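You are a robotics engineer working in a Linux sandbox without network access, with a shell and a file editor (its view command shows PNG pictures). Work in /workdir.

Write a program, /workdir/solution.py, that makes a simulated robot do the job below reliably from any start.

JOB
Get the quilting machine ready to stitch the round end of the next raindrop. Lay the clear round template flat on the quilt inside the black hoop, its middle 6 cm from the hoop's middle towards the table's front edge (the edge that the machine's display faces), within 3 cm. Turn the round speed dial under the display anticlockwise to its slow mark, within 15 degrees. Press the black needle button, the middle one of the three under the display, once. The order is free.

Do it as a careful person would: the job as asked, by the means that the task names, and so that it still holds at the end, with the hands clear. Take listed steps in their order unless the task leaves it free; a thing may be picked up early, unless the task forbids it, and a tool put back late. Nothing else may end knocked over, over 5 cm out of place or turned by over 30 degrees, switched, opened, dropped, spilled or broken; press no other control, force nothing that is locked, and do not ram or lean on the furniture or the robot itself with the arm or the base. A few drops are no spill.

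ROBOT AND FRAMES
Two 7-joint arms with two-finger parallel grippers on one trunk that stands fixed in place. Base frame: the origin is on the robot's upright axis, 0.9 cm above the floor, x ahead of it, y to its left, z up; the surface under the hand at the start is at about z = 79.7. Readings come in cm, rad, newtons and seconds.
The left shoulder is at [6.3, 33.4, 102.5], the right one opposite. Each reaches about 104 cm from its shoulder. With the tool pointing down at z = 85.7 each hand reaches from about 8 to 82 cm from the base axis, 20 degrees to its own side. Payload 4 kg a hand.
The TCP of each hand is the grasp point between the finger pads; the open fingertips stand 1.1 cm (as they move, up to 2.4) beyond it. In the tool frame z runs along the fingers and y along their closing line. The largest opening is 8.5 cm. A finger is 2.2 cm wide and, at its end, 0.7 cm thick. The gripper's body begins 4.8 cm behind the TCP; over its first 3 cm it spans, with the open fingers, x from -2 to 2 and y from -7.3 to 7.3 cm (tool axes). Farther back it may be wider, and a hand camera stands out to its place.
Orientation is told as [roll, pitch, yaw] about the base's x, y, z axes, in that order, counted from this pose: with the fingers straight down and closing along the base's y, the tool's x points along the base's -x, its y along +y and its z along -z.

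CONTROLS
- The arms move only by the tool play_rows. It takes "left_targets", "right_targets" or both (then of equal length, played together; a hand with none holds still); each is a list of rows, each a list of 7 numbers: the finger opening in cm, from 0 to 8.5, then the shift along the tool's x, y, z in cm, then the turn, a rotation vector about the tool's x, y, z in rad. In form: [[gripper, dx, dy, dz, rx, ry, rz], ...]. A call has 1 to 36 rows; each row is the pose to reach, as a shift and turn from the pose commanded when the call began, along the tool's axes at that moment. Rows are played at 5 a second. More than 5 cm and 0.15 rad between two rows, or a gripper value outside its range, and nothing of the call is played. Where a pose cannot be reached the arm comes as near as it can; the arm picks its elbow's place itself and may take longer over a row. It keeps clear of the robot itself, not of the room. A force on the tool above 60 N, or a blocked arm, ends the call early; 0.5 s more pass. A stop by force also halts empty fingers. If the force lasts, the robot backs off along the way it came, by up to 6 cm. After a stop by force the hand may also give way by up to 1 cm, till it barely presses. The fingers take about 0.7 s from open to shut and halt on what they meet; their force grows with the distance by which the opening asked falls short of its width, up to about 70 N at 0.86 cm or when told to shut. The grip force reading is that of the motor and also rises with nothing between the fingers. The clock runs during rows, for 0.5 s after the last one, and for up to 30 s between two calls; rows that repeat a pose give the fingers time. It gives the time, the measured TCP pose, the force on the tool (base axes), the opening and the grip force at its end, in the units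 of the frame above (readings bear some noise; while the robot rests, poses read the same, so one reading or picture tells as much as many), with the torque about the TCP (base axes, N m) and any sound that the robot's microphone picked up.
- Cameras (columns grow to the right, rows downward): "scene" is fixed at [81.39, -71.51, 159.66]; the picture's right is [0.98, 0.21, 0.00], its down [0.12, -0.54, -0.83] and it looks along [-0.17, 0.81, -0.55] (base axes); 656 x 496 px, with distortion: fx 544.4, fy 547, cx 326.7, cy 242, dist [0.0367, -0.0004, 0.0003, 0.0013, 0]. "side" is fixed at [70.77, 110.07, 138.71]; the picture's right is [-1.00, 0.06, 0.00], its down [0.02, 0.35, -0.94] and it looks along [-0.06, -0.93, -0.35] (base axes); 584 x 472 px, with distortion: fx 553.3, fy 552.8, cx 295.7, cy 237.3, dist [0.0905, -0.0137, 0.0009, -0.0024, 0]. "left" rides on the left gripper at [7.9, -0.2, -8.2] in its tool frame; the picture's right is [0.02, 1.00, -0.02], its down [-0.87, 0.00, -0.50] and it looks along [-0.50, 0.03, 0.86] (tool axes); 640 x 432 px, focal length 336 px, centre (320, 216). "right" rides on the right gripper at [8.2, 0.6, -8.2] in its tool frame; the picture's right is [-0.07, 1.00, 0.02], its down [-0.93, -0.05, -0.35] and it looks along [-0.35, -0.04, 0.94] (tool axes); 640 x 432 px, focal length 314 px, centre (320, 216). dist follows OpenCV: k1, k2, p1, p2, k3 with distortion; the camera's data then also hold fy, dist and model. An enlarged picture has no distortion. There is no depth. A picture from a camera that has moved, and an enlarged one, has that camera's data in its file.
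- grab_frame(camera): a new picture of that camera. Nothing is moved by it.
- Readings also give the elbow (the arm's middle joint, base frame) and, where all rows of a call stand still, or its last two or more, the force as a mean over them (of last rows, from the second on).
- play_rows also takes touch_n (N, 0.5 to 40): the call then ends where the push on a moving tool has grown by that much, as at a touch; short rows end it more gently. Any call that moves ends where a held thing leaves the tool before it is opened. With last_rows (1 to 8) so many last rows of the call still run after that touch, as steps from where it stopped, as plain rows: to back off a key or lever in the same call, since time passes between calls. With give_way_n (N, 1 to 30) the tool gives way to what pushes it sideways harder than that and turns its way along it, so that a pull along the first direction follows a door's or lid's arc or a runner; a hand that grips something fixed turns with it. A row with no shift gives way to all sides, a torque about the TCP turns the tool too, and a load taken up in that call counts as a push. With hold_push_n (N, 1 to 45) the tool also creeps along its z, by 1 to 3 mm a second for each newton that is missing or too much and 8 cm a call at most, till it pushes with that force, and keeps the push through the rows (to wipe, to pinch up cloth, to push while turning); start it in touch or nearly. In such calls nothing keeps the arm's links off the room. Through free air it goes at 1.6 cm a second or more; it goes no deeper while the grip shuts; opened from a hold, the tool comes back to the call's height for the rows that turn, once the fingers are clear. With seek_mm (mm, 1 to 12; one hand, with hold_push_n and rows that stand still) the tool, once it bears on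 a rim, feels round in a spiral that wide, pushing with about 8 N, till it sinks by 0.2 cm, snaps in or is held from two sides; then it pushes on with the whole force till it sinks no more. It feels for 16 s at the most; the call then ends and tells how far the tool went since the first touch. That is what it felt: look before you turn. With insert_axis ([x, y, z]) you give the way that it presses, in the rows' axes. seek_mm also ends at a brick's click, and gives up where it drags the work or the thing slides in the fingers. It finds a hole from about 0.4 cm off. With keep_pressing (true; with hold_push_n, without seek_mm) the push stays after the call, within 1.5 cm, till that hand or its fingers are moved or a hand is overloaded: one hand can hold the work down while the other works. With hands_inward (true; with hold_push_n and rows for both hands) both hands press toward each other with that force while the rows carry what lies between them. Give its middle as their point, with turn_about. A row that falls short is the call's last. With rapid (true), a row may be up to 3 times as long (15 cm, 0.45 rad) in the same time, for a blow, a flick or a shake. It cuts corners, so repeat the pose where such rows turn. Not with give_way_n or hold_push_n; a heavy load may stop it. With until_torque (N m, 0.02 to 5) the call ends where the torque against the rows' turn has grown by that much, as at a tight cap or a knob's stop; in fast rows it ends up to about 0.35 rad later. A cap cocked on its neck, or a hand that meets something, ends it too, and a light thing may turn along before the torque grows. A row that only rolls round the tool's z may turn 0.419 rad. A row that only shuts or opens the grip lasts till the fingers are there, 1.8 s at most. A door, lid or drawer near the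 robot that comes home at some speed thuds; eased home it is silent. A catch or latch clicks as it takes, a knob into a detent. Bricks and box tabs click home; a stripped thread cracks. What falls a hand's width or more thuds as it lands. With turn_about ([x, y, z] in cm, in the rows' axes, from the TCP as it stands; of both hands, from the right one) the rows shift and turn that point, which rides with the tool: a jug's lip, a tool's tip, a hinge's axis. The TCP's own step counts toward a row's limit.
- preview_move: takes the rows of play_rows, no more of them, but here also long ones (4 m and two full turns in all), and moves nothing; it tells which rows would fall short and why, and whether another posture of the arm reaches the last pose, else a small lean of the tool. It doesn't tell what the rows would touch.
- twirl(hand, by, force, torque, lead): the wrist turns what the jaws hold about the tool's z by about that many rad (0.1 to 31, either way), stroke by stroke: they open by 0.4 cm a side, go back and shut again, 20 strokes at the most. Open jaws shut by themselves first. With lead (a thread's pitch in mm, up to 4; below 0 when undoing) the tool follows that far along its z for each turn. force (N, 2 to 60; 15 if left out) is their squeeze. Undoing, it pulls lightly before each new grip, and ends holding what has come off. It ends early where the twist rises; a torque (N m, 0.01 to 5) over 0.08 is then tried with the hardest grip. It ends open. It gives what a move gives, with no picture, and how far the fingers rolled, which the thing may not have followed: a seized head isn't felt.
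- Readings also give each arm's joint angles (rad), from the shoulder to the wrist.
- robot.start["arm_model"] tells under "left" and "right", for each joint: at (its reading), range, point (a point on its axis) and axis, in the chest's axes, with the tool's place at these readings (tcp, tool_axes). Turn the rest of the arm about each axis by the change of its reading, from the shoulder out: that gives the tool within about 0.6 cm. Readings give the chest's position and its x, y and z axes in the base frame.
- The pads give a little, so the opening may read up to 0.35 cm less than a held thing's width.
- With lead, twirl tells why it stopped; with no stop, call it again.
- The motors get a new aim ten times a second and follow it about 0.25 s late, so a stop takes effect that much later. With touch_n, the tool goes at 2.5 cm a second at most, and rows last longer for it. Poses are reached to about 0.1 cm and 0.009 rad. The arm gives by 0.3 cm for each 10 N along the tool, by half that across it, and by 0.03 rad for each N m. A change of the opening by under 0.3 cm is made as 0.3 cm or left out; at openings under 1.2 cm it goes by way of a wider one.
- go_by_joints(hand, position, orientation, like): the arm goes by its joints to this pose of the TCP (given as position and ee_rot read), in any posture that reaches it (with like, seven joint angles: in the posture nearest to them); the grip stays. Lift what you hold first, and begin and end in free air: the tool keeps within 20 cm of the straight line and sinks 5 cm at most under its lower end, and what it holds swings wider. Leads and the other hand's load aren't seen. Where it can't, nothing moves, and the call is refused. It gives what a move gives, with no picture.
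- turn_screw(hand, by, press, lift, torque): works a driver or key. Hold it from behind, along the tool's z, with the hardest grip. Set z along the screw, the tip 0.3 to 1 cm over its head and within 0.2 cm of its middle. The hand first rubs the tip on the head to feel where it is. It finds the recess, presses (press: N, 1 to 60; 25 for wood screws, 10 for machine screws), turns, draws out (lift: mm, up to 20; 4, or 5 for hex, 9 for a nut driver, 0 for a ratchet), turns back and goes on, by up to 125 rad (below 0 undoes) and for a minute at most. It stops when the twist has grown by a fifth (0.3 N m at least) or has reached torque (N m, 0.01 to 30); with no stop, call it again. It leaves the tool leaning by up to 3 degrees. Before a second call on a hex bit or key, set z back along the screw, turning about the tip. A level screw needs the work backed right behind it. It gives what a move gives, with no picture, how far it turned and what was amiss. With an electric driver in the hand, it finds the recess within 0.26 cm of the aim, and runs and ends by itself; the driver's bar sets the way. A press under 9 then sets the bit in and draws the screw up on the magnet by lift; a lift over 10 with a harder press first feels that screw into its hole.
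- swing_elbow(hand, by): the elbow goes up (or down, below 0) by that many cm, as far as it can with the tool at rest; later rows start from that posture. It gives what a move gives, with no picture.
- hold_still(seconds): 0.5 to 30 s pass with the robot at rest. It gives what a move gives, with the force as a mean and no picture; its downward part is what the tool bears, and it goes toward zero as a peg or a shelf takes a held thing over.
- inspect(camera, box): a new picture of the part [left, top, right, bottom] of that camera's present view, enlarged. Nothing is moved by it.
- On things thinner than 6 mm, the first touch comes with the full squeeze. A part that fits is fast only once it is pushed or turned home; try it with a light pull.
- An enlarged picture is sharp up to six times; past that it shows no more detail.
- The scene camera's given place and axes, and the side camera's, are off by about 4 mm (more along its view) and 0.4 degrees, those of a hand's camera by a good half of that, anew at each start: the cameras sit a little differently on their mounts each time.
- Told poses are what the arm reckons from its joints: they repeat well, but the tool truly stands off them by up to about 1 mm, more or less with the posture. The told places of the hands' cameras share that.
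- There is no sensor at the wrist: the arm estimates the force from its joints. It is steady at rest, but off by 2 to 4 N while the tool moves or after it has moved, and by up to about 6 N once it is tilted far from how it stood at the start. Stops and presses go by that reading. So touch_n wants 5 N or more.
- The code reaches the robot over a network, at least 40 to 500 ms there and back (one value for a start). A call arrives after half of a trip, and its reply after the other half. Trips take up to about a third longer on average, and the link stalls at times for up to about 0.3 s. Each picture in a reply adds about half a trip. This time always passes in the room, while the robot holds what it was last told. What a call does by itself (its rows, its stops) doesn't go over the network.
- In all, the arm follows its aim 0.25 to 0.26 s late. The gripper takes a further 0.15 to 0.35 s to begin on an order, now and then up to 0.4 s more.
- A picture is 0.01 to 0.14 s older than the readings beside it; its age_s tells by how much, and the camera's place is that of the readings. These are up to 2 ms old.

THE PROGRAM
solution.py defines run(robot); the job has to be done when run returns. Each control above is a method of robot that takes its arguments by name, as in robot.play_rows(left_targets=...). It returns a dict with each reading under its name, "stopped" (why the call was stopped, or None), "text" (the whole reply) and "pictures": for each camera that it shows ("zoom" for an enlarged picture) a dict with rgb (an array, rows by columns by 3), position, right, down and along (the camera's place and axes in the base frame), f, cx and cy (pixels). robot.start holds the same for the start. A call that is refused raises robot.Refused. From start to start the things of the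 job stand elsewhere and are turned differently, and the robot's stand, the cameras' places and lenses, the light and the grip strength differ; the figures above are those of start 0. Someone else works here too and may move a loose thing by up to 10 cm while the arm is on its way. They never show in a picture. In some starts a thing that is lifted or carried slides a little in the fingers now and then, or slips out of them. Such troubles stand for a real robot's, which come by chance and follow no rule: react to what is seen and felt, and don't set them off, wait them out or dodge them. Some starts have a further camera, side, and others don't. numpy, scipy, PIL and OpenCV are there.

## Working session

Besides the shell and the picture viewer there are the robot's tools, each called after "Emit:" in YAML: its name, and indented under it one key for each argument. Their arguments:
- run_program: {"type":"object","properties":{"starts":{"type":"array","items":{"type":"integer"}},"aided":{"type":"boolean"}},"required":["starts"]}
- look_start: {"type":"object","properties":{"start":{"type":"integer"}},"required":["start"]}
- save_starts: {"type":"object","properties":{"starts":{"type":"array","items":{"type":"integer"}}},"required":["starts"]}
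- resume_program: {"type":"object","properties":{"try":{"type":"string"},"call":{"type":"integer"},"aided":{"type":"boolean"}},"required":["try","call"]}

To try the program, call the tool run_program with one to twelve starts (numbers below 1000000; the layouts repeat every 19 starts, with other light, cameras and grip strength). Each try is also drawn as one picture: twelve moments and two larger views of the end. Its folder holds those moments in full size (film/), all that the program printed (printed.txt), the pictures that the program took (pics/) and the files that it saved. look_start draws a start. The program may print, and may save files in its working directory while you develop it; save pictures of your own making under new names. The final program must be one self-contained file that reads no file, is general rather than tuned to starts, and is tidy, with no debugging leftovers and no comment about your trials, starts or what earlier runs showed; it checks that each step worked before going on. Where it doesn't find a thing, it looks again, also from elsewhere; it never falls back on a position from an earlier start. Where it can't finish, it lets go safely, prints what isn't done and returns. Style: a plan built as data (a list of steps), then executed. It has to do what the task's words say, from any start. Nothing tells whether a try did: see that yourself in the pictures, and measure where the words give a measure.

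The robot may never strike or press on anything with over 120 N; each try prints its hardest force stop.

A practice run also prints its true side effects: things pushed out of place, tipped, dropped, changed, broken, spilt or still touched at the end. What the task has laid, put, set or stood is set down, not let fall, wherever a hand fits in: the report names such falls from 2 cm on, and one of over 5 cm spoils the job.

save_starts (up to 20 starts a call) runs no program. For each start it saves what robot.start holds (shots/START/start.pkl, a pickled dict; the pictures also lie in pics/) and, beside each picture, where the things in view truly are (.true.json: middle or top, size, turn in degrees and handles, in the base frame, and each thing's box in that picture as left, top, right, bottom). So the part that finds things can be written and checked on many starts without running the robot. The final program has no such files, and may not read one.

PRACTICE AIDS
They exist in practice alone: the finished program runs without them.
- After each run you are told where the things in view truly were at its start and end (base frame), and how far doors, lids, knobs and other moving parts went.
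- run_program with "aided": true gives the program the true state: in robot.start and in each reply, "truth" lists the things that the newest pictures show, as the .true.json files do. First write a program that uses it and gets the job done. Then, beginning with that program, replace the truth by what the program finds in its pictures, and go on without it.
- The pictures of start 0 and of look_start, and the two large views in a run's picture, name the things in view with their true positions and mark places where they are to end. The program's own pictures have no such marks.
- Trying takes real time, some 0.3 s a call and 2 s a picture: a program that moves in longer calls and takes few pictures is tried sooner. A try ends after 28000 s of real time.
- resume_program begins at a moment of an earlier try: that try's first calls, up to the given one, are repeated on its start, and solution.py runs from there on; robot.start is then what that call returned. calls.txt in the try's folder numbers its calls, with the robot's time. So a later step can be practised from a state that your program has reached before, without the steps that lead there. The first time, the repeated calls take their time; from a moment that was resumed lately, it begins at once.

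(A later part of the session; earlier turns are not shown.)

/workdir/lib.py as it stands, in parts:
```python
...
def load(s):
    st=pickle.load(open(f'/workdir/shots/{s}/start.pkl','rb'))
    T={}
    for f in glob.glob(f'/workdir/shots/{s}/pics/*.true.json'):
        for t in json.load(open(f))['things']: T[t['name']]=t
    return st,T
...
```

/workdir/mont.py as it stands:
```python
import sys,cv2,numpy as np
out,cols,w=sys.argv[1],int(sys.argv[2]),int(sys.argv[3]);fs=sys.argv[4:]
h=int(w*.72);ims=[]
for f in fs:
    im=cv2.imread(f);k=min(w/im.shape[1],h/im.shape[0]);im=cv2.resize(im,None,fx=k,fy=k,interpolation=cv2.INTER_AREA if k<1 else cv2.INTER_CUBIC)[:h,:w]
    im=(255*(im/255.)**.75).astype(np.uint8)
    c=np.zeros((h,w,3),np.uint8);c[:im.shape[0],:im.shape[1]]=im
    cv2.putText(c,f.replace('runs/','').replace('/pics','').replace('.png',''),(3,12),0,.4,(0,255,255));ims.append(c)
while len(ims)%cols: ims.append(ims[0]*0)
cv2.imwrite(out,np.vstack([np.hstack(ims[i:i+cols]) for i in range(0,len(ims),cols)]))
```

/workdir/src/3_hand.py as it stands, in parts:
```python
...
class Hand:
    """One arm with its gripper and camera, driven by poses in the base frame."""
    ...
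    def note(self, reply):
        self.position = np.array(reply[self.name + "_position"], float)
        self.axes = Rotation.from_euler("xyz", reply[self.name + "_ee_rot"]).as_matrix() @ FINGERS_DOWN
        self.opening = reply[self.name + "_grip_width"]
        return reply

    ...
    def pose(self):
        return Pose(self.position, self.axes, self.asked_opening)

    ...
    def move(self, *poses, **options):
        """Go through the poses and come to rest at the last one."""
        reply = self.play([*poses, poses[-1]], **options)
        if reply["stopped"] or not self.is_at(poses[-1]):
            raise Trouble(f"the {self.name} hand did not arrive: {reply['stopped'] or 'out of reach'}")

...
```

```bash
cd /workdir && ls runs runs/007_start23 && cat runs/007_start23/log.txt | cut -c1-220; cat runs/007_start23/printed.txt | head -30
```

```text
runs:
002_start0
003_start0
004_start0
005_start12
006_start20
006_start23
006_start24
006_start26
006_start29
006_start32
006_start33
006_start35
007_start23

runs/007_start23:
calls.txt
film
film.png
log.txt
pics
printed.txt
solution.py
truths.json
#1 pl r 1.8 p 31.5 -11.7 113.5 f 1 1 2 w 8.53 q 0.5 0.2 -0.1 1.4 -0.1 1.8 2.7 
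#2 pic right [33.6, 7.9, 79.7] 0
#3 pl r 5.1 p 46.4 -11.6 108.7 f 1 0 3 w 8.53 q 0.2 0.7 -0.5 0.8 0.1 2.1 2.6 
#4 pic right [33.6, 7.9, 79.7] 0
    > see_table ([28.83, -12.6, 79.8] [1.0, 0.08, 0.0])
#5 go r 15.8 p 32.5 -8.7 94.8 f -1 1 1 w 8.53 q 0.7 0.2 -0.0 1.9 0.0 1.0 -0.7 
#6 pl r 17.4 p 25.5 -9.3 84.2 f 0 0 1 w 0.0 q 0.8 0.4 -0.1 2.2 0.0 0.5 -0.8 
#7 pl r 19.5 p 25.5 -9.2 80.6 f 1 -0 2 w 0.0 q 0.8 0.5 -0.0 2.3 0.0 0.4 -0.8 
#8 pl r 21.6 p 26.9 -9.2 80.6 f -1 -0 1 w 0.0 q 0.8 0.5 -0.0 2.3 0.0 0.4 -0.8 stopped in row 7 (right hand): touch; 
#9 pl r 24.9 p 42.0 -29.9 104.9 f -0 1 -0 w 8.47 q 0.2 0.1 0.2 1.7 -0.0 1.3 0.0 
#10 go l 34.2 p 57.3 8.3 112.1 f 2 0 1 w 8.53 q 0.8 0.4 -0.0 2.2 -1.0 -1.1 0.5 
#11 pic left [33.6, 7.9, 79.7] 0
#12 pl l 36.7 p 65.3 15.6 108.0 f 0 -0 0 w 8.53 q 0.8 0.6 0.2 2.2 -0.7 -1.2 1.1 
#13 pic left [33.6, 7.9, 79.7] 0
#14 pl l 40.6 p 65.5 15.7 107.9 f -0 0 2 w 8.53 q 0.5 0.6 -0.2 2.2 -0.7 -1.4 -0.6 
#15 pic left [33.6, 7.9, 79.7] 0
#16 pl l 43.0 p 65.7 14.7 105.7 f 0 0 1 w 8.53 q 0.6 0.8 0.1 2.2 -0.6 -1.5 0.1 
#17 pic left [33.6, 7.9, 79.7] 0
    > triangulate ([[78.38, 20.34, 108.54], [78.94, 13.28, 108.54]] [0.14, 0.1, 0.11] 0.02)
#18 pl l 44.3 p 67.0 14.8 105.3 f -1 -1 1 w 8.53 q 0.6 0.8 0.1 2.2 -0.6 -1.5 0.1 
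#19 pic left [33.6, 7.9, 79.7] 0
    > counter_change 0.00
#20 pl l 46.1 p 71.9 16.2 108.6 f 1 -1 0 w 0.0 q 0.6 0.6 0.1 2.0 -0.6 -1.1 0.2 
#21 pl l 47.6 p 74.9 16.6 108.5 f 0 -2 0 w 0.0 q 0.5 0.7 0.1 1.9 -0.6 -1.1 0.3 
#22 pl l 52.8 p 75.0 16.5 108.5 f 3 0 1 w 0.0 q 0.5 0.7 0.1 1.9 -0.6 -1.1 0.2 a touch in row 12; it went on from row 16 | heard: click
#23 pl l 53.7 p 71.9 16.3 108.6 f 2 -2 2 w 0.0 q 0.6 0.6 0.1 2.0 -0.6 -1.1 0.2 
#24 pl l 55.1 p 67.0 14.8 105.3 f -0 -0 0 w 8.47 q 0.6 0.8 0.1 2.2 -0.6 -1.5 0.1 
#25 pic left [33.6, 7.9, 79.7] 0
    > see_dial ([79.19, 16.84, 102.83] 2.00 74.00)
#26 pl l 56.9 p 73.8 16.4 102.8 f 2 -3 1 w 5.8 q 0.7 0.8 0.3 2.0 -0.6 -1.1 0.7 
#27 pl l 58.6 p 76.3 16.7 102.8 f 1 -0 1 w 5.8 q 0.6 0.8 0.3 1.9 -0.6 -1.1 0.7 
#28 pl l 60.7 p 76.3 16.6 102.8 f -0 -1 1 w 3.2 q 0.6 0.8 0.3 1.9 -0.6 -1.1 0.7 
#29 pl l 64.0 p 76.2 16.6 102.8 f 0 -3 0 w 3.2 q 0.4 0.8 -0.1 1.9 -0.6 -1.2 -0.3 heard: click
#30 pl l 65.8 p 76.2 16.6 102.8 f 0 -3 1 w 5.75 q 0.4 0.8 -0.1 1.9 -0.6 -1.2 -0.3 
#31 pl l 67.2 p 71.3 16.2 102.8 f 3 -2 1 w 5.75 q 0.4 0.8 -0.1 2.0 -0.6 -1.3 -0.4 
#32 pl l 69.1 p 67.0 14.8 105.3 f -0 -3 -1 w 8.53 q 0.6 0.8 0.1 2.2 -0.6 -1.5 0.1 
#33 pic left [33.6, 7.9, 79.7] 0
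    > see_dial ([79.19, 16.84, 102.81] 77.00 73.00)
#34 pl l 71.2 p 61.8 14.4 99.5 f 2 -1 0 w 8.53 q 0.6 0.4 0.0 2.1 -1.0 -0.6 0.6 
#35 pic left [33.6, 7.9, 79.7] 0
    > see_hoop ([83.2, 16.7, 80.95] 11.60)
#36 go l 76.2 p 55.4 30.9 105.8 f 2 -2 2 w 8.53 q -0.5 0.2 -0.1 2.0 -1.2 0.8 0.3 
#37 pl r 78.7 p 41.4 -5.1 109.8 f -0 -0 0 w 8.47 q 0.7 0.2 -0.1 1.5 0.2 1.3 -0.6 
#38 pic right [33.6, 7.9, 79.7] 0
    > see_disc ([33.55, 7.89, 80.1] 5.12 [0.0, 0.0, 1.0])
#39 pl r 82.2 p 33.5 8.5 94.9 f 1 -0 1 w 5.0 q 0.7 0.6 -0.4 1.5 0.2 1.2 0.4 
#40 pic right [33.6, 7.9, 79.7] 0
    > see_disc ([33.76, 7.82, 80.1] 5.13 [0.0, 0.0, 1.0])
#41 pl r 84.1 p 33.5 14.7 83.5 f -0 0 1 w 5.0 q 0.9 0.8 -0.3 1.4 0.3 1.0 0.3 
#42 pl r 86.5 p 33.6 14.6 81.5 f 0 0 2 w 5.0 q 0.9 0.8 -0.3 1.4 0.3 0.9 0.3 stopped in row 9 (right hand): touch; 
    > see_disc ([33.76, 7.71, 79.77] 5.20 [0.0, 0.0, 1.0])
#43 pl r 88.2 p 33.6 12.6 81.7 f 0 2 0 w 5.0 q 0.8 0.8 -0.3 1.5 0.3 0.9 0.3 
#44 pic right [33.6, 7.0, 79.7] 0
    > see_rim_towards True
#45 pl r 90.7 p 33.8 5.4 81.7 f 1 -0 0 w 5.0 q 0.7 0.7 -0.3 1.7 0.3 0.8 0.4 
#46 pl r 93.0 p 34.0 -1.9 81.8 f -0 2 0 w 5.0 q 0.6 0.6 -0.4 1.9 0.3 0.7 0.5 
#47 pl r 95.4 p 34.1 -9.1 81.7 f 0 0 2 w 5.0 q 0.4 0.5 -0.4 2.1 0.3 0.6 0.6 
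#48 pl r 97.8 p 34.4 -16.4 81.7 f -1 2 1 w 5.0 q 0.2 0.5 -0.4 2.2 0.4 0.5 0.7 
#49 pic right [34.5, -22.0, 79.7] 0
    > see_rim_towards True
#50 pl r 99.2 p 34.4 -15.4 84.8 f 0 0 0 w 5.0 q 0.2 0.4 -0.4 2.1 0.3 0.6 0.7 
#51 pl r 103.6 p 35.0 -22.4 94.6 f 0 1 -0 w 5.0 q 0.4 0.1 0.0 2.1 0.0 0.9 -1.0 
#52 pic right [34.5, -22.0, 79.7] 0
    > see_disc ([34.3, -21.89, 79.77] 5.21 [0.0, 0.0, 1.0])
#53 pl r 105.4 p 39.6 -26.4 83.0 f 0 1 1 w 5.0 q 0.2 0.4 0.0 2.1 -0.0 0.6 -0.8 
#54 pl r 107.4 p 39.6 -26.4 81.5 f -0 -0 2 w 5.0 q 0.2 0.5 0.0 2.2 -0.0 0.5 -0.8 stopped in row 7 (right hand): touch; 
    > see_disc ([34.3, -21.89, 79.76] 5.21 [0.0, 0.0, 1.0])
#55 pl r 109.2 p 38.2 -25.1 81.7 f 1 1 1 w 5.0 q 0.3 0.5 0.1 2.2 -0.0 0.5 -0.9 
#56 pic right [33.8, -21.5, 79.7] 0
    > see_rim_towards True
#57 pl r 111.8 p 35.0 -22.5 81.7 f 1 1 -0 w 5.0 q 0.4 0.4 0.1 2.3 -0.0 0.4 -1.0 
#58 pic right [30.6, -18.9, 79.7] 0
    > see_rim_towards True
#59 go l 118.3 p 26.3 -15.8 92.5 f 3 -2 0 w 8.53 q 0.9 0.7 -0.9 2.2 -1.2 -1.1 -0.8 
#60 pl l 119.8 p 26.3 -15.6 92.5 f 3 -1 2 w 3.67 q 0.9 0.7 -0.9 2.2 -1.2 -1.1 -0.8 
#61 pic right [30.6, -18.9, 79.7] 0
    > see_rim_towards True
#62 pl l 121.8 p 24.8 -14.4 81.5 f 1 -4 3 w 3.65 q 1.1 1.0 -0.7 2.3 -1.0 -1.3 -1.1 
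#63 pl l 123.6 p 26.8 -16.0 81.4 f 1 -0 2 w 3.65 q 1.0 1.0 -0.7 2.2 -1.0 -1.3 -1.1 
#64 pl l 127.5 p 28.4 -17.6 85.6 f 0 -1 1 w 1.48 q 0.9 0.9 -0.7 2.2 -1.0 -1.2 -0.9 
#65 pl l 129.3 p 28.4 -17.6 85.5 f 0 -1 2 w 0.6 q 0.9 0.9 -0.7 2.2 -1.0 -1.2 -0.9 
#66 pl r 131.3 p 41.8 -28.4 95.7 f -0 0 0 w 5.0 q 0.2 0.2 0.1 1.9 -0.0 1.0 -0.8 
    > see_hoop ([83.48, 16.72, 80.61] 11.73)
#67 pl r 135.6 p 66.0 -7.2 103.1 f -2 0 -1 w 8.47 q -0.7 1.1 -1.3 1.6 -0.2 0.4 1.5 
#68 pl l 141.6 p 75.0 18.0 89.9 f 0 -2 1 w 0.6 q -0.6 1.1 -1.0 1.4 0.0 0.4 -0.4 
#69 pic right [77.5, 15.1, 87.0] 38
    > see_disc ([77.62, 15.09, 86.83] 5.15 [0.35, -0.5, 0.79])
#70 pl l 142.8 p 76.2 18.4 88.6 f 3 -1 1 w 0.6 q -0.5 1.1 -0.9 1.4 0.0 0.4 -0.4 
#71 pl l 144.6 p 76.2 18.4 86.3 f 2 -2 -0 w 0.6 q -0.5 1.2 -0.9 1.4 0.0 0.4 -0.4 
#72 pl l 146.1 p 76.2 18.4 86.4 f 2 -2 -1 w 1.48 q -0.5 1.2 -0.9 1.4 0.0 0.4 -0.4 
#73 pl l 148.9 p 75.0 20.1 83.8 f 4 -2 3 w 4.0 q -0.4 1.1 -0.7 1.3 0.1 0.6 -0.6 
#74 pl l 151.4 p 71.5 25.2 91.7 f 3 -2 -1 w 4.0 q -0.5 0.9 -0.8 1.4 0.0 0.7 -0.5 
#75 pic right [79.0, 15.2, 80.1] 0
    > see_disc ([79.06, 14.93, 80.16] 5.09 [0.0, 0.0, 1.0])
#76 go r 157.0 p 42.0 -30.0 104.5 f -0 1 0 w 8.47 q -0.0 0.1 -0.1 1.7 0.0 1.3 -0.0 
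#77 pl l 160.2 p 62.1 9.3 99.6 f 3 -2 1 w 8.53 q 1.4 0.7 0.9 1.8 1.1 0.4 -2.0 
#78 pic left [79.0, 15.2, 80.1] 0
    > see_disc ([79.01, 15.28, 80.16] 5.13 [0.0, 0.0, 1.0])
#79 pl l 161.4 p 62.1 9.3 99.5 f 3 -3 1 w 8.53 q 1.4 0.7 0.9 1.8 1.1 0.4 -2.0 
#80 pl l 163.0 p 55.4 7.2 106.5 f 2 -2 -0 w 8.53 q 1.6 0.5 0.9 1.9 1.0 0.7 -1.9 
#81 go l 171.8 p 55.4 30.8 105.5 f 2 -2 1 w 8.53 q -0.5 0.2 -0.1 2.0 -1.2 0.8 0.3 
```

```bash
cd /workdir && ls runs/005*/ ; head -40 runs/005_start12/calls.txt | cut -c1-250; head -50 runs/005_start12/printed.txt | cut -c1-250; cat exp.py | head -60
```

```text
calls.txt
film
film.png
pics
printed.txt
solution.py
truths.json
1 1.6 s play_rows
2 2.1 s grab_frame
3 4.3 s play_rows
4 4.8 s grab_frame
5 13.8 s go_by_joints
6 23.1 s go_by_joints
7 23.6 s grab_frame
8 26.7 s play_rows
9 27.1 s grab_frame
10 30.1 s play_rows
11 30.6 s grab_frame
12 32.8 s play_rows
13 33.9 s play_rows
14 38.5 s play_rows
15 40.1 s play_rows
16 42.6 s play_rows
17 45.0 s play_rows
18 48.4 s play_rows
19 48.8 s grab_frame
20 50.9 s play_rows
21 52.6 s play_rows
22 53.9 s play_rows
23 57.0 s play_rows
24 57.5 s grab_frame
25 60.1 s play_rows
26 60.6 s grab_frame
27 65.4 s play_rows
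28 68.9 s play_rows
29 69.4 s grab_frame
30 71.3 s play_rows
31 71.7 s grab_frame
32 73.3 s play_rows
33 76.4 s play_rows
34 77.5 s play_rows
35 80.1 s play_rows
36 82.7 s play_rows
37 87.0 s play_rows
38 87.5 s grab_frame
39 90.7 s play_rows
40 91.1 s grab_frame
#1 play r 1.6 [30.27, -12.7, 114.05] f [0.8, -0.7, -1.1] w 8.51 q [0.1, 0.2, -0.7, 1.4, 0.0, 1.8, 2.4] 
#2 grab_frame right ([38.1, 3.9, 69.7], 0) 70.0 None
#3 play r 4.3 [43.73, -12.7, 109.47] f [0.3, -2.4, -3.5] w 8.51 q [0.1, 0.6, -0.6, 1.1, 0.2, 1.9, 2.4] 
#4 grab_frame right ([38.1, 3.9, 69.7], 0) 70.0 None
#5 go_b r 13.8 [41.98, -28.05, 97.44] f [1.5, -1.2, -0.6] w 8.51 q [-0.1, 0.2, -0.3, 1.9, 0.1, 1.1, -0.2] 
#6 go_b l 23.1 [52.38, 12.42, 109.47] f [1.0, -1.0, 2.4] w 8.51 q [0.5, 0.3, -0.2, 2.5, -0.6, -1.2, 0.3] 
#7 grab_frame left ([38.1, 3.9, 69.7], 0) 70.0 None
#8 play l 26.7 [68.23, 9.05, 89.08] f [0.6, -1.9, 2.2] w 8.51 q [0.8, 1.5, 0.3, 1.7, -0.9, -1.8, -0.2] 
#9 grab_frame left ([38.1, 3.9, 69.7], 0) 70.0 -0.0
#10 play l 30.1 [60.03, 8.65, 83.23] f [-0.7, -0.9, 1.2] w 8.51 q [0.8, 1.0, 0.1, 2.2, -0.7, -1.1, -0.0] 
#11 grab_frame left ([38.1, 3.9, 69.7], 0) 70.0 -0.0
#12 play l 32.8 [72.41, 10.01, 95.25] f [-0.3, -0.7, 1.4] w 0.0 q [0.8, 1.0, 0.2, 1.9, -0.7, -1.2, 0.0] 
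#13 play l 33.9 [73.44, 9.91, 95.0] f [1.5, -2.0, 0.9] w 0.0 q [0.8, 1.0, 0.3, 1.9, -0.7, -1.2, 0.0] 
#14 play l 38.5 [72.92, 10.03, 95.09] f [1.0, -0.7, 3.3] w 0.0 q [0.8, 1.0, 0.2, 1.9, -0.7, -1.2, 0.0] a touch in row 9; it went on from row 10 | heard: click
     err [-0.39  0.04 -0.01] 0.006
#15 play l 40.1 [71.18, 9.78, 90.07] f [0.5, -0.7, 2.0] w 6.04 q [0.8, 1.1, 0.2, 1.9, -0.8, -1.3, -0.1] 
#16 play l 42.6 [74.37, 10.1, 90.1] f [1.2, 0.4, 1.9] w 6.04 q [0.8, 1.1, 0.2, 1.8, -0.7, -1.3, -0.0] 
#17 play l 45.0 [74.36, 10.07, 90.12] f [2.1, -2.0, 0.5] w 2.84 q [0.8, 1.1, 0.3, 1.8, -0.7, -1.3, -0.0] 
#18 play l 48.4 [74.34, 10.13, 90.07] f [-1.3, 2.2, 2.5] w 2.84 q [0.5, 1.1, -0.1, 1.8, -0.6, -1.4, -1.0] heard: click
[-0.25, 0.69, 0.05] 18.7
#19 grab_frame left ([38.1, 3.9, 69.7], 0) 1.7 -0.0
#20 play l 50.9 [74.32, 10.13, 90.08] f [-0.2, 1.3, 2.6] w 2.84 q [0.5, 1.1, -0.1, 1.8, -0.6, -1.4, -1.0] stopped in row 4 (left hand): the torque grew by the amount asked; the commanded pose is now the measured one
[-0.2, 0.79, 0.2]
#21 play l 52.6 [74.32, 10.13, 90.09] f [0.9, -0.6, 2.2] w 6.01 q [0.5, 1.1, -0.1, 1.8, -0.6, -1.4, -1.0] 
#22 play l 53.9 [69.24, 9.67, 90.09] f [0.6, -1.6, 2.2] w 6.01 q [0.6, 1.1, -0.1, 1.9, -0.7, -1.6, -1.1] 
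#23 play l 57.0 [68.15, 9.08, 89.07] f [1.2, 0.5, 3.3] w 8.51 q [0.9, 1.5, 0.3, 1.7, -0.9, -1.8, -0.2] 
#24 grab_frame left ([38.1, 3.9, 69.7], 0) 0.6 -0.0
#25 play l 60.1 [60.05, 8.73, 83.08] f [0.2, 0.4, 1.5] w 8.51 q [0.8, 1.0, 0.1, 2.2, -0.7, -1.1, -0.0] 
#26 grab_frame left ([38.1, 3.9, 69.7], 0) 0.6 -0.0
#27 play l 65.4 [51.87, 31.85, 94.4] f [0.7, -2.7, 2.8] w 8.51 q [-1.4, 1.0, -1.4, 2.2, 1.2, 0.2, -1.6] 
#28 play r 68.9 [38.9, 10.21, 83.38] f [1.5, 0.3, -2.2] w 5.05 q [0.6, 0.8, -0.6, 1.4, 0.5, 1.0, 0.1] 
#29 grab_frame right ([38.1, 3.9, 69.7], 0) 0.6 -0.0
#30 play r 71.3 [39.07, 10.16, 73.9] f [0.2, -0.3, 0.4] w 5.05 q [0.6, 1.0, -0.5, 1.5, 0.6, 0.8, 0.1] 
#31 grab_frame right ([39.0, -2.4, 69.7], 0) 0.6 -0.0
#32 play r 73.3 [40.64, 3.68, 73.86] f [2.1, 0.2, 0.4] w 5.05 q [0.5, 0.9, -0.5, 1.6, 0.6, 0.7, 0.0] 
#33 play r 76.4 [40.7, 3.65, 71.41] f [1.5, 0.2, 3.2] w 5.05 q [0.5, 1.0, -0.4, 1.6, 0.6, 0.7, 0.0] stopped in row 10 (right hand): touch; 
#34 play r 77.5 [40.67, 3.74, 71.58] f [2.2, 0.4, -0.7] w 5.05 q [0.6, 1.0, -0.4, 1.6, 0.6, 0.7, 0.0] 
#35 play r 80.1 [38.76, -3.32, 71.59] f [1.6, 2.1, 0.5] w 5.05 q [0.5, 0.9, -0.4, 1.9, 0.6, 0.5, 0.0] 
#36 play r 82.7 [36.78, -10.22, 71.65] f [0.4, -0.5, -1.6] w 5.05 q [0.4, 0.8, -0.3, 2.1, 0.7, 0.4, 0.0] 
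#37 play r 87.0 [40.04, -18.72, 72.37] f [1.1, 0.6, -1.9] w 5.05 q [0.4, 0.7, 0.0, 2.1, -0.1, 0.3, -1.0] 
#38 grab_frame right ([35.6, -14.9, 69.7], 0) 0.6 -0.0
#39 play r 90.7 [36.88, -16.04, 71.53] f [1.5, 0.5, 2.0] w 5.05 q [0.5, 0.8, 0.0, 2.2, -0.2, 0.2, -1.1] 
#40 grab_frame right ([33.4, -12.8, 69.7], 0) 0.6 -0.0
[ 33.29504403 -12.86626861  69.4       ]
#41 go_b l 99.7 [28.01, -8.8, 78.36] f [-0.2, -2.1, 1.9] w 8.51 q [0.9, 1.1, -0.7, 2.4, -0.8, -1.5, -1.2] 
#42 grab_frame left ([33.4, -12.8, 69.7], 0) 0.6 None
#43 play l 102.4 [28.08, -8.73, 71.42] f [1.6, -0.7, 1.0] w 3.6 q [0.9, 1.3, -0.6, 2.4, -0.6, -1.6, -1.3] 
#44 play l 104.3 [29.95, -10.32, 71.36] f [0.9, -0.2, 1.2] w 3.6 q [0.9, 1.3, -0.6, 2.3, -0.6, -1.5, -1.2] 
#45 play l 107.7 [31.39, -11.67, 74.56] f [0.8, -1.1, 1.5] w 1.45 q [0.8, 1.2, -0.6, 2.3, -0.6, -1.4, -1.2] 
#46 grab_frame right ([33.7, -13.2, 72.1], 34) 0.6 None
import numpy as np, cv2
from scipy.spatial.transform import Rotation as Rot
R0=np.diag([-1.,1.,-1.]);UP=np.array([0,0,1.])
def unit(v):
    v=np.asarray(v,float); return v/np.linalg.norm(v)
def frame(z,x):
    z=unit(z);x=np.asarray(x,float);x=unit(x-z*(x@z));return np.column_stack([x,np.cross(z,x),z])
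def turn(a,d): return Rot.from_rotvec(unit(a)*np.radians(d)).as_matrix()
def tip(w): return np.interp(w,[0,3,4.5,6,7.5,8.5],[2.38,2.33,2.16,1.88,1.45,1.07])
class Hand:
    def __init__(s,robot,name):
        s.r=robot;s.n=name;s.read(robot.start);s.g=8.5
        p=robot.start['pictures'][name];s.cp=s.R.T@(p['position']-s.p);s.cR=s.R.T@frame(p['along'],-p['down'])
    def read(s,o):
        n=s.n;s.p=np.array(o[n+'_position']);s.R=Rot.from_euler('xyz',o[n+'_ee_rot']).as_matrix()@R0
        s.w=o[n+'_grip_width'];return o
    def path(s,ways,step=3.5,tr=.14,**kw):
        rows=[];p0,Ra=s.p,s.R
        for p,R,g in ways:
            rv=Rot.from_matrix(Ra.T@R).as_rotvec()
            n=max(1,int(np.ceil(max(np.linalg.norm(p-p0)/step,np.linalg.norm(rv)/tr))))
            rows+=[(p0+(p-p0)*k/n,Ra@Rot.from_rotvec(rv*k/n).as_matrix(),g) for k in range(1,n+1)]
            p0,Ra=p,R
        while rows:
            c,rows=rows[:36],rows[36:]
            o=s.read(s.r.play_rows(**{s.n+'_targets':[[float(g)]+(s.R.T@(p-s.p)).tolist()+Rot.from_matrix(s.R.T@R).as_rotvec().tolist() for p,R,g in c]},**kw));s.g=c[-1][2]
            if o['stopped']: return o
        e=s.p-p0;er=Rot.from_matrix(Ra.T@s.R).magnitude()
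        if np.linalg.norm(e)>.25 or er>.02: print('     err',e.round(2),round(er,3))
        return o
    def go(s,p,R=None,g=None,**kw): return s.path([(np.asarray(p,float),s.R if R is None else R,s.g if g is None else g)],**kw)
    def joints(s,p,R,like):
        try: s.read(s.r.go_by_joints(hand=s.n,position=p.tolist(),orientation=Rot.from_matrix(R@R0).as_euler('xyz').tolist(),like=like))
        except s.r.Refused: s.go(p,R)
    def view(s,eye,at,top=UP):
        R=frame(np.subtract(at,eye),top)@s.cR.T;return eye-R@s.cp,R
    def pic(s): return s.r.grab_frame(camera=s.n)
def run(robot):
    T=robot.T;L=Hand(robot,'left');R=Hand(robot,'right');A=np.array
    bed=A(T['machine bed']['top']);s=T['machine bed']['size'][0]/34
    n=unit(T['speed dial']['axis']);l=np.cross(UP,n);z=bed[2]
    R.go(*R.view(A([24,-12,124]),A([36,-12,75]),[-1,0,0]));R.pic()
    R.go(*R.view(A([38,-12,120]),A([46,-12,75]),[-1,0,0]));R.pic()
    R.joints(A([42,-28,z+28]),frame(-UP,[1,0,0]),[.15,.3,0,1.5,0,1.3,0])
    L.joints(*L.view(A([45,14,118]),A([83,9,93])),[.65,.35,0,2.3,-.8,-1,.3]);L.pic()
    dial=A(T['speed dial']['pivot']);btn=A(T['needle up and down button']['handles'][0])
    F=frame(n,UP)
    def panel():
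        L.go(*L.view(dial-n*20+UP*2,dial+UP*2));L.pic()
    panel()
    def hoop():
        L.go(*L.view(bed-n*28+UP*24,bed-n*7),g=8.5);L.pic()
    hoop()
    L.go(btn-n*4.4,F,0)
    L.go(btn-n*3.4,F,0)
    L.path([(btn-n*1.5,F,0),(btn-n*3.5,F,0)],step=.25,touch_n=12,last_rows=8)
    L.path([(btn-n*7,F,6),(dial-n*6,F,6)])
    L.go(dial-n*2.8,F,6,step=.5,touch_n=8)
    L.path([(L.p,L.R,3.1*s-.4)]*4)
    o=L.go(L.p,turn(n,-68)@L.R,tr=.1);print(o['left_wrist_torque'],o['left_grasp_force']);L.pic()
```

```bash
cd /workdir && python3 -c "
import json,glob
for f in sorted(glob.glob('runs/*/truths.json')):
    d=json.load(open(f))
    print(f)
    last=None
    for e in d:
        T=e['truth'] if 'truth' in e else e
        if isinstance(T,list): T={t['name']:t for t in T}
        o=[]
        for k,t in T.items():
            if 'needle' in k or 'wheel' in k:
                o.append((k,{a:b for a,b in t.items() if a in('turned','slid','opened','moved','value','position','state','turn','at','joint','now')}))
        if o and o!=last: print('  ',e.get('call'),o);last=o
" | cut -c1-260 | head -50; python3 -c "
import json
d=json.load(open('/workdir/runs/007_start23/truths.json'))
for k,t in d[5]['truth'].items():
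    if 'needle' in k or 'wheel' in k or 'display' in k: print(t)
"; ls runs/007_start23/pics; tail -5 runs/005_start12/printed.txt
```

```text
runs/005_start12/truths.json
   2 [('needle up and down button', {'now': -0.0})]
   7 [('needle up and down button', {'now': -0.0}), ('handwheel', {'now': 0.0})]
   9 [('needle up and down button', {'now': -0.0}), ('needle bar', {'now': -0.0}), ('handwheel', {'now': 0.0})]
   19 [('needle up and down button', {'now': -0.0}), ('needle bar', {'now': -0.0}), ('handwheel', {'now': 359.2})]
   29 [('needle up and down button', {'now': -0.0}), ('needle bar', {'now': -0.0})]
   42 [('needle up and down button', {'now': -0.0})]
   52 [('needle up and down button', {'now': -0.0}), ('needle bar', {'now': -0.0}), ('handwheel', {'now': 359.2})]
runs/006_start20/truths.json
   2 [('needle up and down button', {'now': -0.0})]
   11 [('needle up and down button', {'now': -0.0}), ('needle bar', {'now': -0.0}), ('handwheel', {'now': 0.0})]
runs/006_start23/truths.json
   2 [('needle up and down button', {'now': -0.0})]
   9 [('needle up and down button', {'now': -0.0}), ('needle bar', {'now': -0.0})]
runs/006_start24/truths.json
   2 [('needle up and down button', {'now': -0.0})]
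   9 [('needle up and down button', {'now': -0.0}), ('needle bar', {'now': -0.0}), ('handwheel', {'now': 0.0})]
runs/006_start26/truths.json
   2 [('needle up and down button', {'now': -0.0})]
   9 [('needle up and down button', {'now': -0.0}), ('needle bar', {'now': -0.0}), ('handwheel', {'now': 0.0})]
runs/006_start29/truths.json
   2 [('needle up and down button', {'now': -0.0})]
runs/006_start32/truths.json
   2 [('needle up and down button', {'now': -0.0})]
runs/006_start33/truths.json
   2 [('needle up and down button', {'now': -0.0})]
runs/006_start35/truths.json
   2 [('needle up and down button', {'now': -0.0})]
runs/007_start23/truths.json
   2 [('needle up and down button', {'now': -0.0})]
   11 [('needle up and down button', {'now': -0.0}), ('needle bar', {'now': -0.0}), ('handwheel', {'now': 0.0})]
   25 [('needle up and down button', {'now': -0.0}), ('needle bar', {'now': 3.33}), ('handwheel', {'now': 179.2})]
   38 [('needle up and down button', {'now': -0.0}), ('needle bar', {'now': 3.33})]
   61 [('needle up and down button', {'now': -0.0})]
   69 [('needle up and down button', {'now': -0.0}), ('needle bar', {'now': 3.33}), ('handwheel', {'now': 179.2})]
{'name': 'needle up and down button', 'centre': [78.9, 16.8, 108.6], 'handles': [[78.6, 16.8, 108.6]], 'moves': 'slides', 'axis': [1.0, 0.08, 0.0], 'now': -0.0, 'shut_open': [0.0, 0.2]}
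{'name': 'needle bar', 'centre': [85.7, 17.4, 84.0], 'moves': 'slides', 'axis': [0.0, 0.0, 1.0], 'now': -0.0, 'shut_open': [0.0, 3.3]}
{'name': 'handwheel', 'centre': [98.0, 13.4, 107.8], 'handles': [[98.0, 13.3, 107.8]], 'moves': 'turns', 'axis': [0.08, -1.0, 0.0], 'pivot': [97.8, 15.2, 107.8], 'now': 0.0, 'shut_open': [0.0, 360.0]}
000_left.json
000_left.png
000_right.json
000_right.png
000_scene.json
000_scene.png
000_side.json
000_side.png
002_right.json
002_right.png
005_right.json
005_right.png
015_left.json
015_left.png
017_left.json
017_left.png
020_left.json
020_left.png
022_left.json
022_left.png
024_left.json
024_left.png
032_left.json
032_left.png
043_left.json
043_left.png
045_left.json
045_left.png
049_right.json
049_right.png
052_right.json
052_right.png
057_right.json
057_right.png
063_right.json
063_right.png
067_right.json
067_right.png
072_right.json
072_right.png
074_right.json
074_right.png
078_right.json
078_right.png
088_right.json
088_right.png
096_right.json
096_right.png
100_left.json
100_left.png
     err [-0.32  0.11 -0.25] 0.009
#64 grab_frame right ([75.7, 9.1, 70.0], 0) 0.6 -0.0
goal [75.7582      9.26387346 69.8       ]
#65 play l 143.3 [60.12, 8.59, 83.21] f [-0.4, -0.2, 1.3] w 8.51 q [1.2, 1.0, 0.6, 2.2, -0.6, -0.9, -0.4] 
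#66 grab_frame left ([75.7, 9.1, 70.0], 0) 0.6 -0.0
```

```bash
cd /workdir && cat > e1.py <<'EOF'


def run(robot):
    L=Hand(robot,'left')
    def st(tag,r=None):
        robot.hold_still(seconds=1.5)
        o=robot.grab_frame(camera='scene');T={t['name']:t for t in o['truth']}
        print(tag,[ (k[:9],T[k]['now']) for k in ('handwheel','needle bar') if k in T], r and [l for l in r['text'].split('\n') if not l.startswith(('left_','right_','t:','chest'))], r and r['left_position'])
    st('start')
    p0=L.pose._replace(opening=0);L.asked_opening=0
    def rows(zs,**kw):
        r=L.note(robot.play_rows(left_targets=[[0,0,0,float(z),0,0,0] for z in zs],**kw));L.move(p0);return r
    f=list(np.arange(1,9)*1.9/8)
    st('as005',rows(f+list(1.9-np.arange(1,10)*2/9),touch_n=12,last_rows=8))
    st('as005',rows(f+list(1.9-np.arange(1,10)*2/9),touch_n=12,last_rows=8))
    st('hold',rows([.5,.9,1.2,1.5]+[1.7]*12+[0]))
    f=list(np.arange(1,16)*.2)
    for i in range(3): st('big',rows(f+[1.5,0],touch_n=12,last_rows=2))
    for d in (1.1,1.2,1.3,1.4,1.5,1.7,1.9): st('plain%.1f'%d,rows([.5,.9,d,d,d,0]))
EOF
cat src/1_head.py src/3_hand.py e1.py > solution.py
```

```text
(no output)
```

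Emit:
resume_program:
  try: "005_start12"
  call: 13
  aided: true

```text
start 12: the program ran to its end; ended at 138 s after 55 calls; force stops 0; side effects: the hand isn't clear of needle key; picture: runs/008_start12/film.png
truly, at the start (base frame, cm): round quilting template middle [38.1, 3.9, 69.7], turned 112.0 degrees; machine bed top [83.0, 10.6, 69.4], turned -86.0 degrees; speed dial middle [76.4, 10.2, 90.1], turned to 70.0 degrees (shut 0.0, open 140.0); needle up and down button middle [77.0, 10.2, 95.1], slid to -0.0 (shut 0.0, open 0.2); start and stop button middle [76.8, 13.4, 95.1], slid to -0.0 (shut 0.0, open 0.2); machine lamp button middle [77.2, 7.1, 95.1], slid to -0.0 (shut 0.0, open 0.2); machine power switch middle [84.6, 14.1, 93.8], turned to 7.0 degrees (shut -7.0, open 7.0)
truly, at the end (base frame, cm): round quilting template middle [38.1, 3.9, 69.7], turned 112.0 degrees; machine bed top [83.0, 10.6, 69.4], turned -86.0 degrees; speed dial middle [76.4, 10.2, 90.1], turned to 70.0 degrees (shut 0.0, open 140.0); needle up and down button middle [77.0, 10.2, 95.1], slid to -0.0 (shut 0.0, open 0.2); machine lamp button middle [77.2, 7.1, 95.1], slid to -0.0 (shut 0.0, open 0.2); start and stop button middle [76.8, 13.4, 95.1], slid to -0.0 (shut 0.0, open 0.2); machine power switch middle [84.6, 14.1, 93.8], turned to 7.0 degrees (shut -7.0, open 7.0); thread tension dial middle [84.6, 7.1, 91.1], turned to 70.0 degrees (shut 0.0, open 140.0); foot lifter lever middle [88.1, 14.7, 88.3], turned to -0.0 degrees (shut 0.0, open 50.0); handwheel middle [93.8, 6.9, 94.5], turned to 2699.2 degrees (shut 0.0, open 360.0); needle bar middle [83.1, 10.6, 76.4], slid to 2.94 (shut 0.0, open 3.0); quilting foot middle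 [82.8, 11.6, 73.4], slid to -0.0 (shut 0.0, open 0.8); quilting hoop middle [81.3, 10.0, 71.4], turned -86.0 degrees; patchwork quilt middle [91.0, 9.5, 70.4], its own corners [[55.8, 46.4, 69.8], [60.3, -30.7, 69.8], [125.7, -27.5, 69.8], [127.7, 49.3, 69.8]], 87% lying open; practice quilt square middle [71.0, -47.5, 69.7], its own corners [[59.6, -38.7, 69.7], [62.1, -58.8, 69.7], [82.3, -56.2, 69.7], [79.7, -36.2, 69.7]], 100% lying open
truly, parts that move: speed dial turns from 0 (shut) to 140 (open) degrees: 70 at the start, 70 to 70 on the way, 70 at the end; needle up and down button slides from 0 (shut) to 2 (open) mm: -0 at the start, -0 to -0 on the way, -0 at the end; start and stop button slides from 0 (shut) to 2 (open) mm: -0 at the start, -0 to -0 on the way, -0 at the end; machine lamp button slides from 0 (shut) to 2 (open) mm: -0 at the start, -0 to -0 on the way, -0 at the end; machine power switch turns from -7 (shut) to 7 (open) degrees: 7 at the start, 7 to 7 on the way, 7 at the end; thread tension dial turns from 0 (shut) to 140 (open) degrees: 70 at the start, 70 to 70 on the way, 70 at the end; foot lifter lever turns from 0 (shut) to 50 (open) degrees: -0 at the start, -0 to -0 on the way, -0 at the end; handwheel turns from 0 (shut) to 360 (open) degrees: 0 at the start, 0 to 2699.2 on the way, 2699.2 at the end
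start [('handwheel', 0.0), ('needle ba', -0.0)] None None
as005 [('handwheel', 179.1), ('needle ba', 2.94)] ["left joints allow a turn about the tool's z of: [5.585, -5.061]", 'a touch in row 8; it went on from row 10', 'heard: click'] [72.81, 9.88, 95.0]
as005 [('handwheel', 539.2), ('needle ba', 2.94)] ["left joints allow a turn about the tool's z of: [5.585, -5.061]", 'a touch in row 8; it went on from row 10', 'heard: click'] [72.9, 9.86, 95.01]
hold [('handwheel', 719.2), ('needle ba', -0.0)] ["left joints allow a turn about the tool's z of: [5.585, -5.061]", 'heard: click'] [73.45, 9.92, 95.06]
big [('handwheel', 1079.2), ('needle ba', -0.0)] ["left joints allow a turn about the tool's z of: [5.585, -5.061]", 'a touch in row 10; it went on from row 16', 'heard: click'] [71.59, 9.79, 95.08]
big [('handwheel', 1439.2), ('needle ba', -0.0)] ["left joints allow a turn about the tool's z of: [5.585, -5.061]", 'a touch in row 10; it went on from row 16', 'heard: click'] [71.65, 9.77, 94.97]
big [('handwheel', 1799.2), ('needle ba', -0.0)] ["left joints allow a turn about the tool's z of: [5.585, -5.061]", 'a touch in row 10; it went on from row 16', 'heard: click'] [71.63, 9.87, 95.08]
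plain1.1 [('handwheel', 1799.2), ('needle ba', -0.0)] ["left joints allow a turn about the tool's z of: [5.585, -5.061]"] [73.46, 9.89, 95.04]
plain1.2 [('handwheel', 1799.2), ('needle ba', -0.0)] ["left joints allow a turn about the tool's z of: [5.585, -5.061]"] [73.42, 9.92, 94.97]
plain1.3 [('handwheel', 1979.2), ('needle ba', 2.94)] ["left joints allow a turn about the tool's z of: [5.585, -5.061]", 'heard: click'] [73.52, 9.88, 95.07]
plain1.4 [('handwheel', 2159.2), ('needle ba', -0.0)] ["left joints allow a turn about the tool's z of: [5.585, -5.061]", 'heard: click'] [73.36, 9.84, 94.99]
plain1.5 [('handwheel', 2339.2), ('needle ba', 2.94)] ["left joints allow a turn about the tool's z of: [5.585, -5.061]", 'heard: click'] [73.51, 9.98, 95.02]
plain1.7 [('handwheel', 2519.2), ('needle ba', -0.0)] ["left joints allow a turn about the tool's z of: [5.585, -5.061]", 'heard: click'] [73.44, 9.87, 95.04]
plain1.9 [('handwheel', 2699.2), ('needle ba', 2.94)] ["left joints allow a turn about the tool's z of: [5.585, -5.061]", 'heard: click'] [73.42, 9.92, 95.08]
```

```bash
cd /workdir && python3 mont.py pics/m.png 2 640 runs/007_start23/pics/024_left.png runs/007_start23/pics/032_left.png runs/007_start23/pics/045_left.png runs/007_start23/pics/100_left.png runs/007_start23/pics/088_right.png runs/007_start23/pics/096_right.png
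```

```text
(no output)
```

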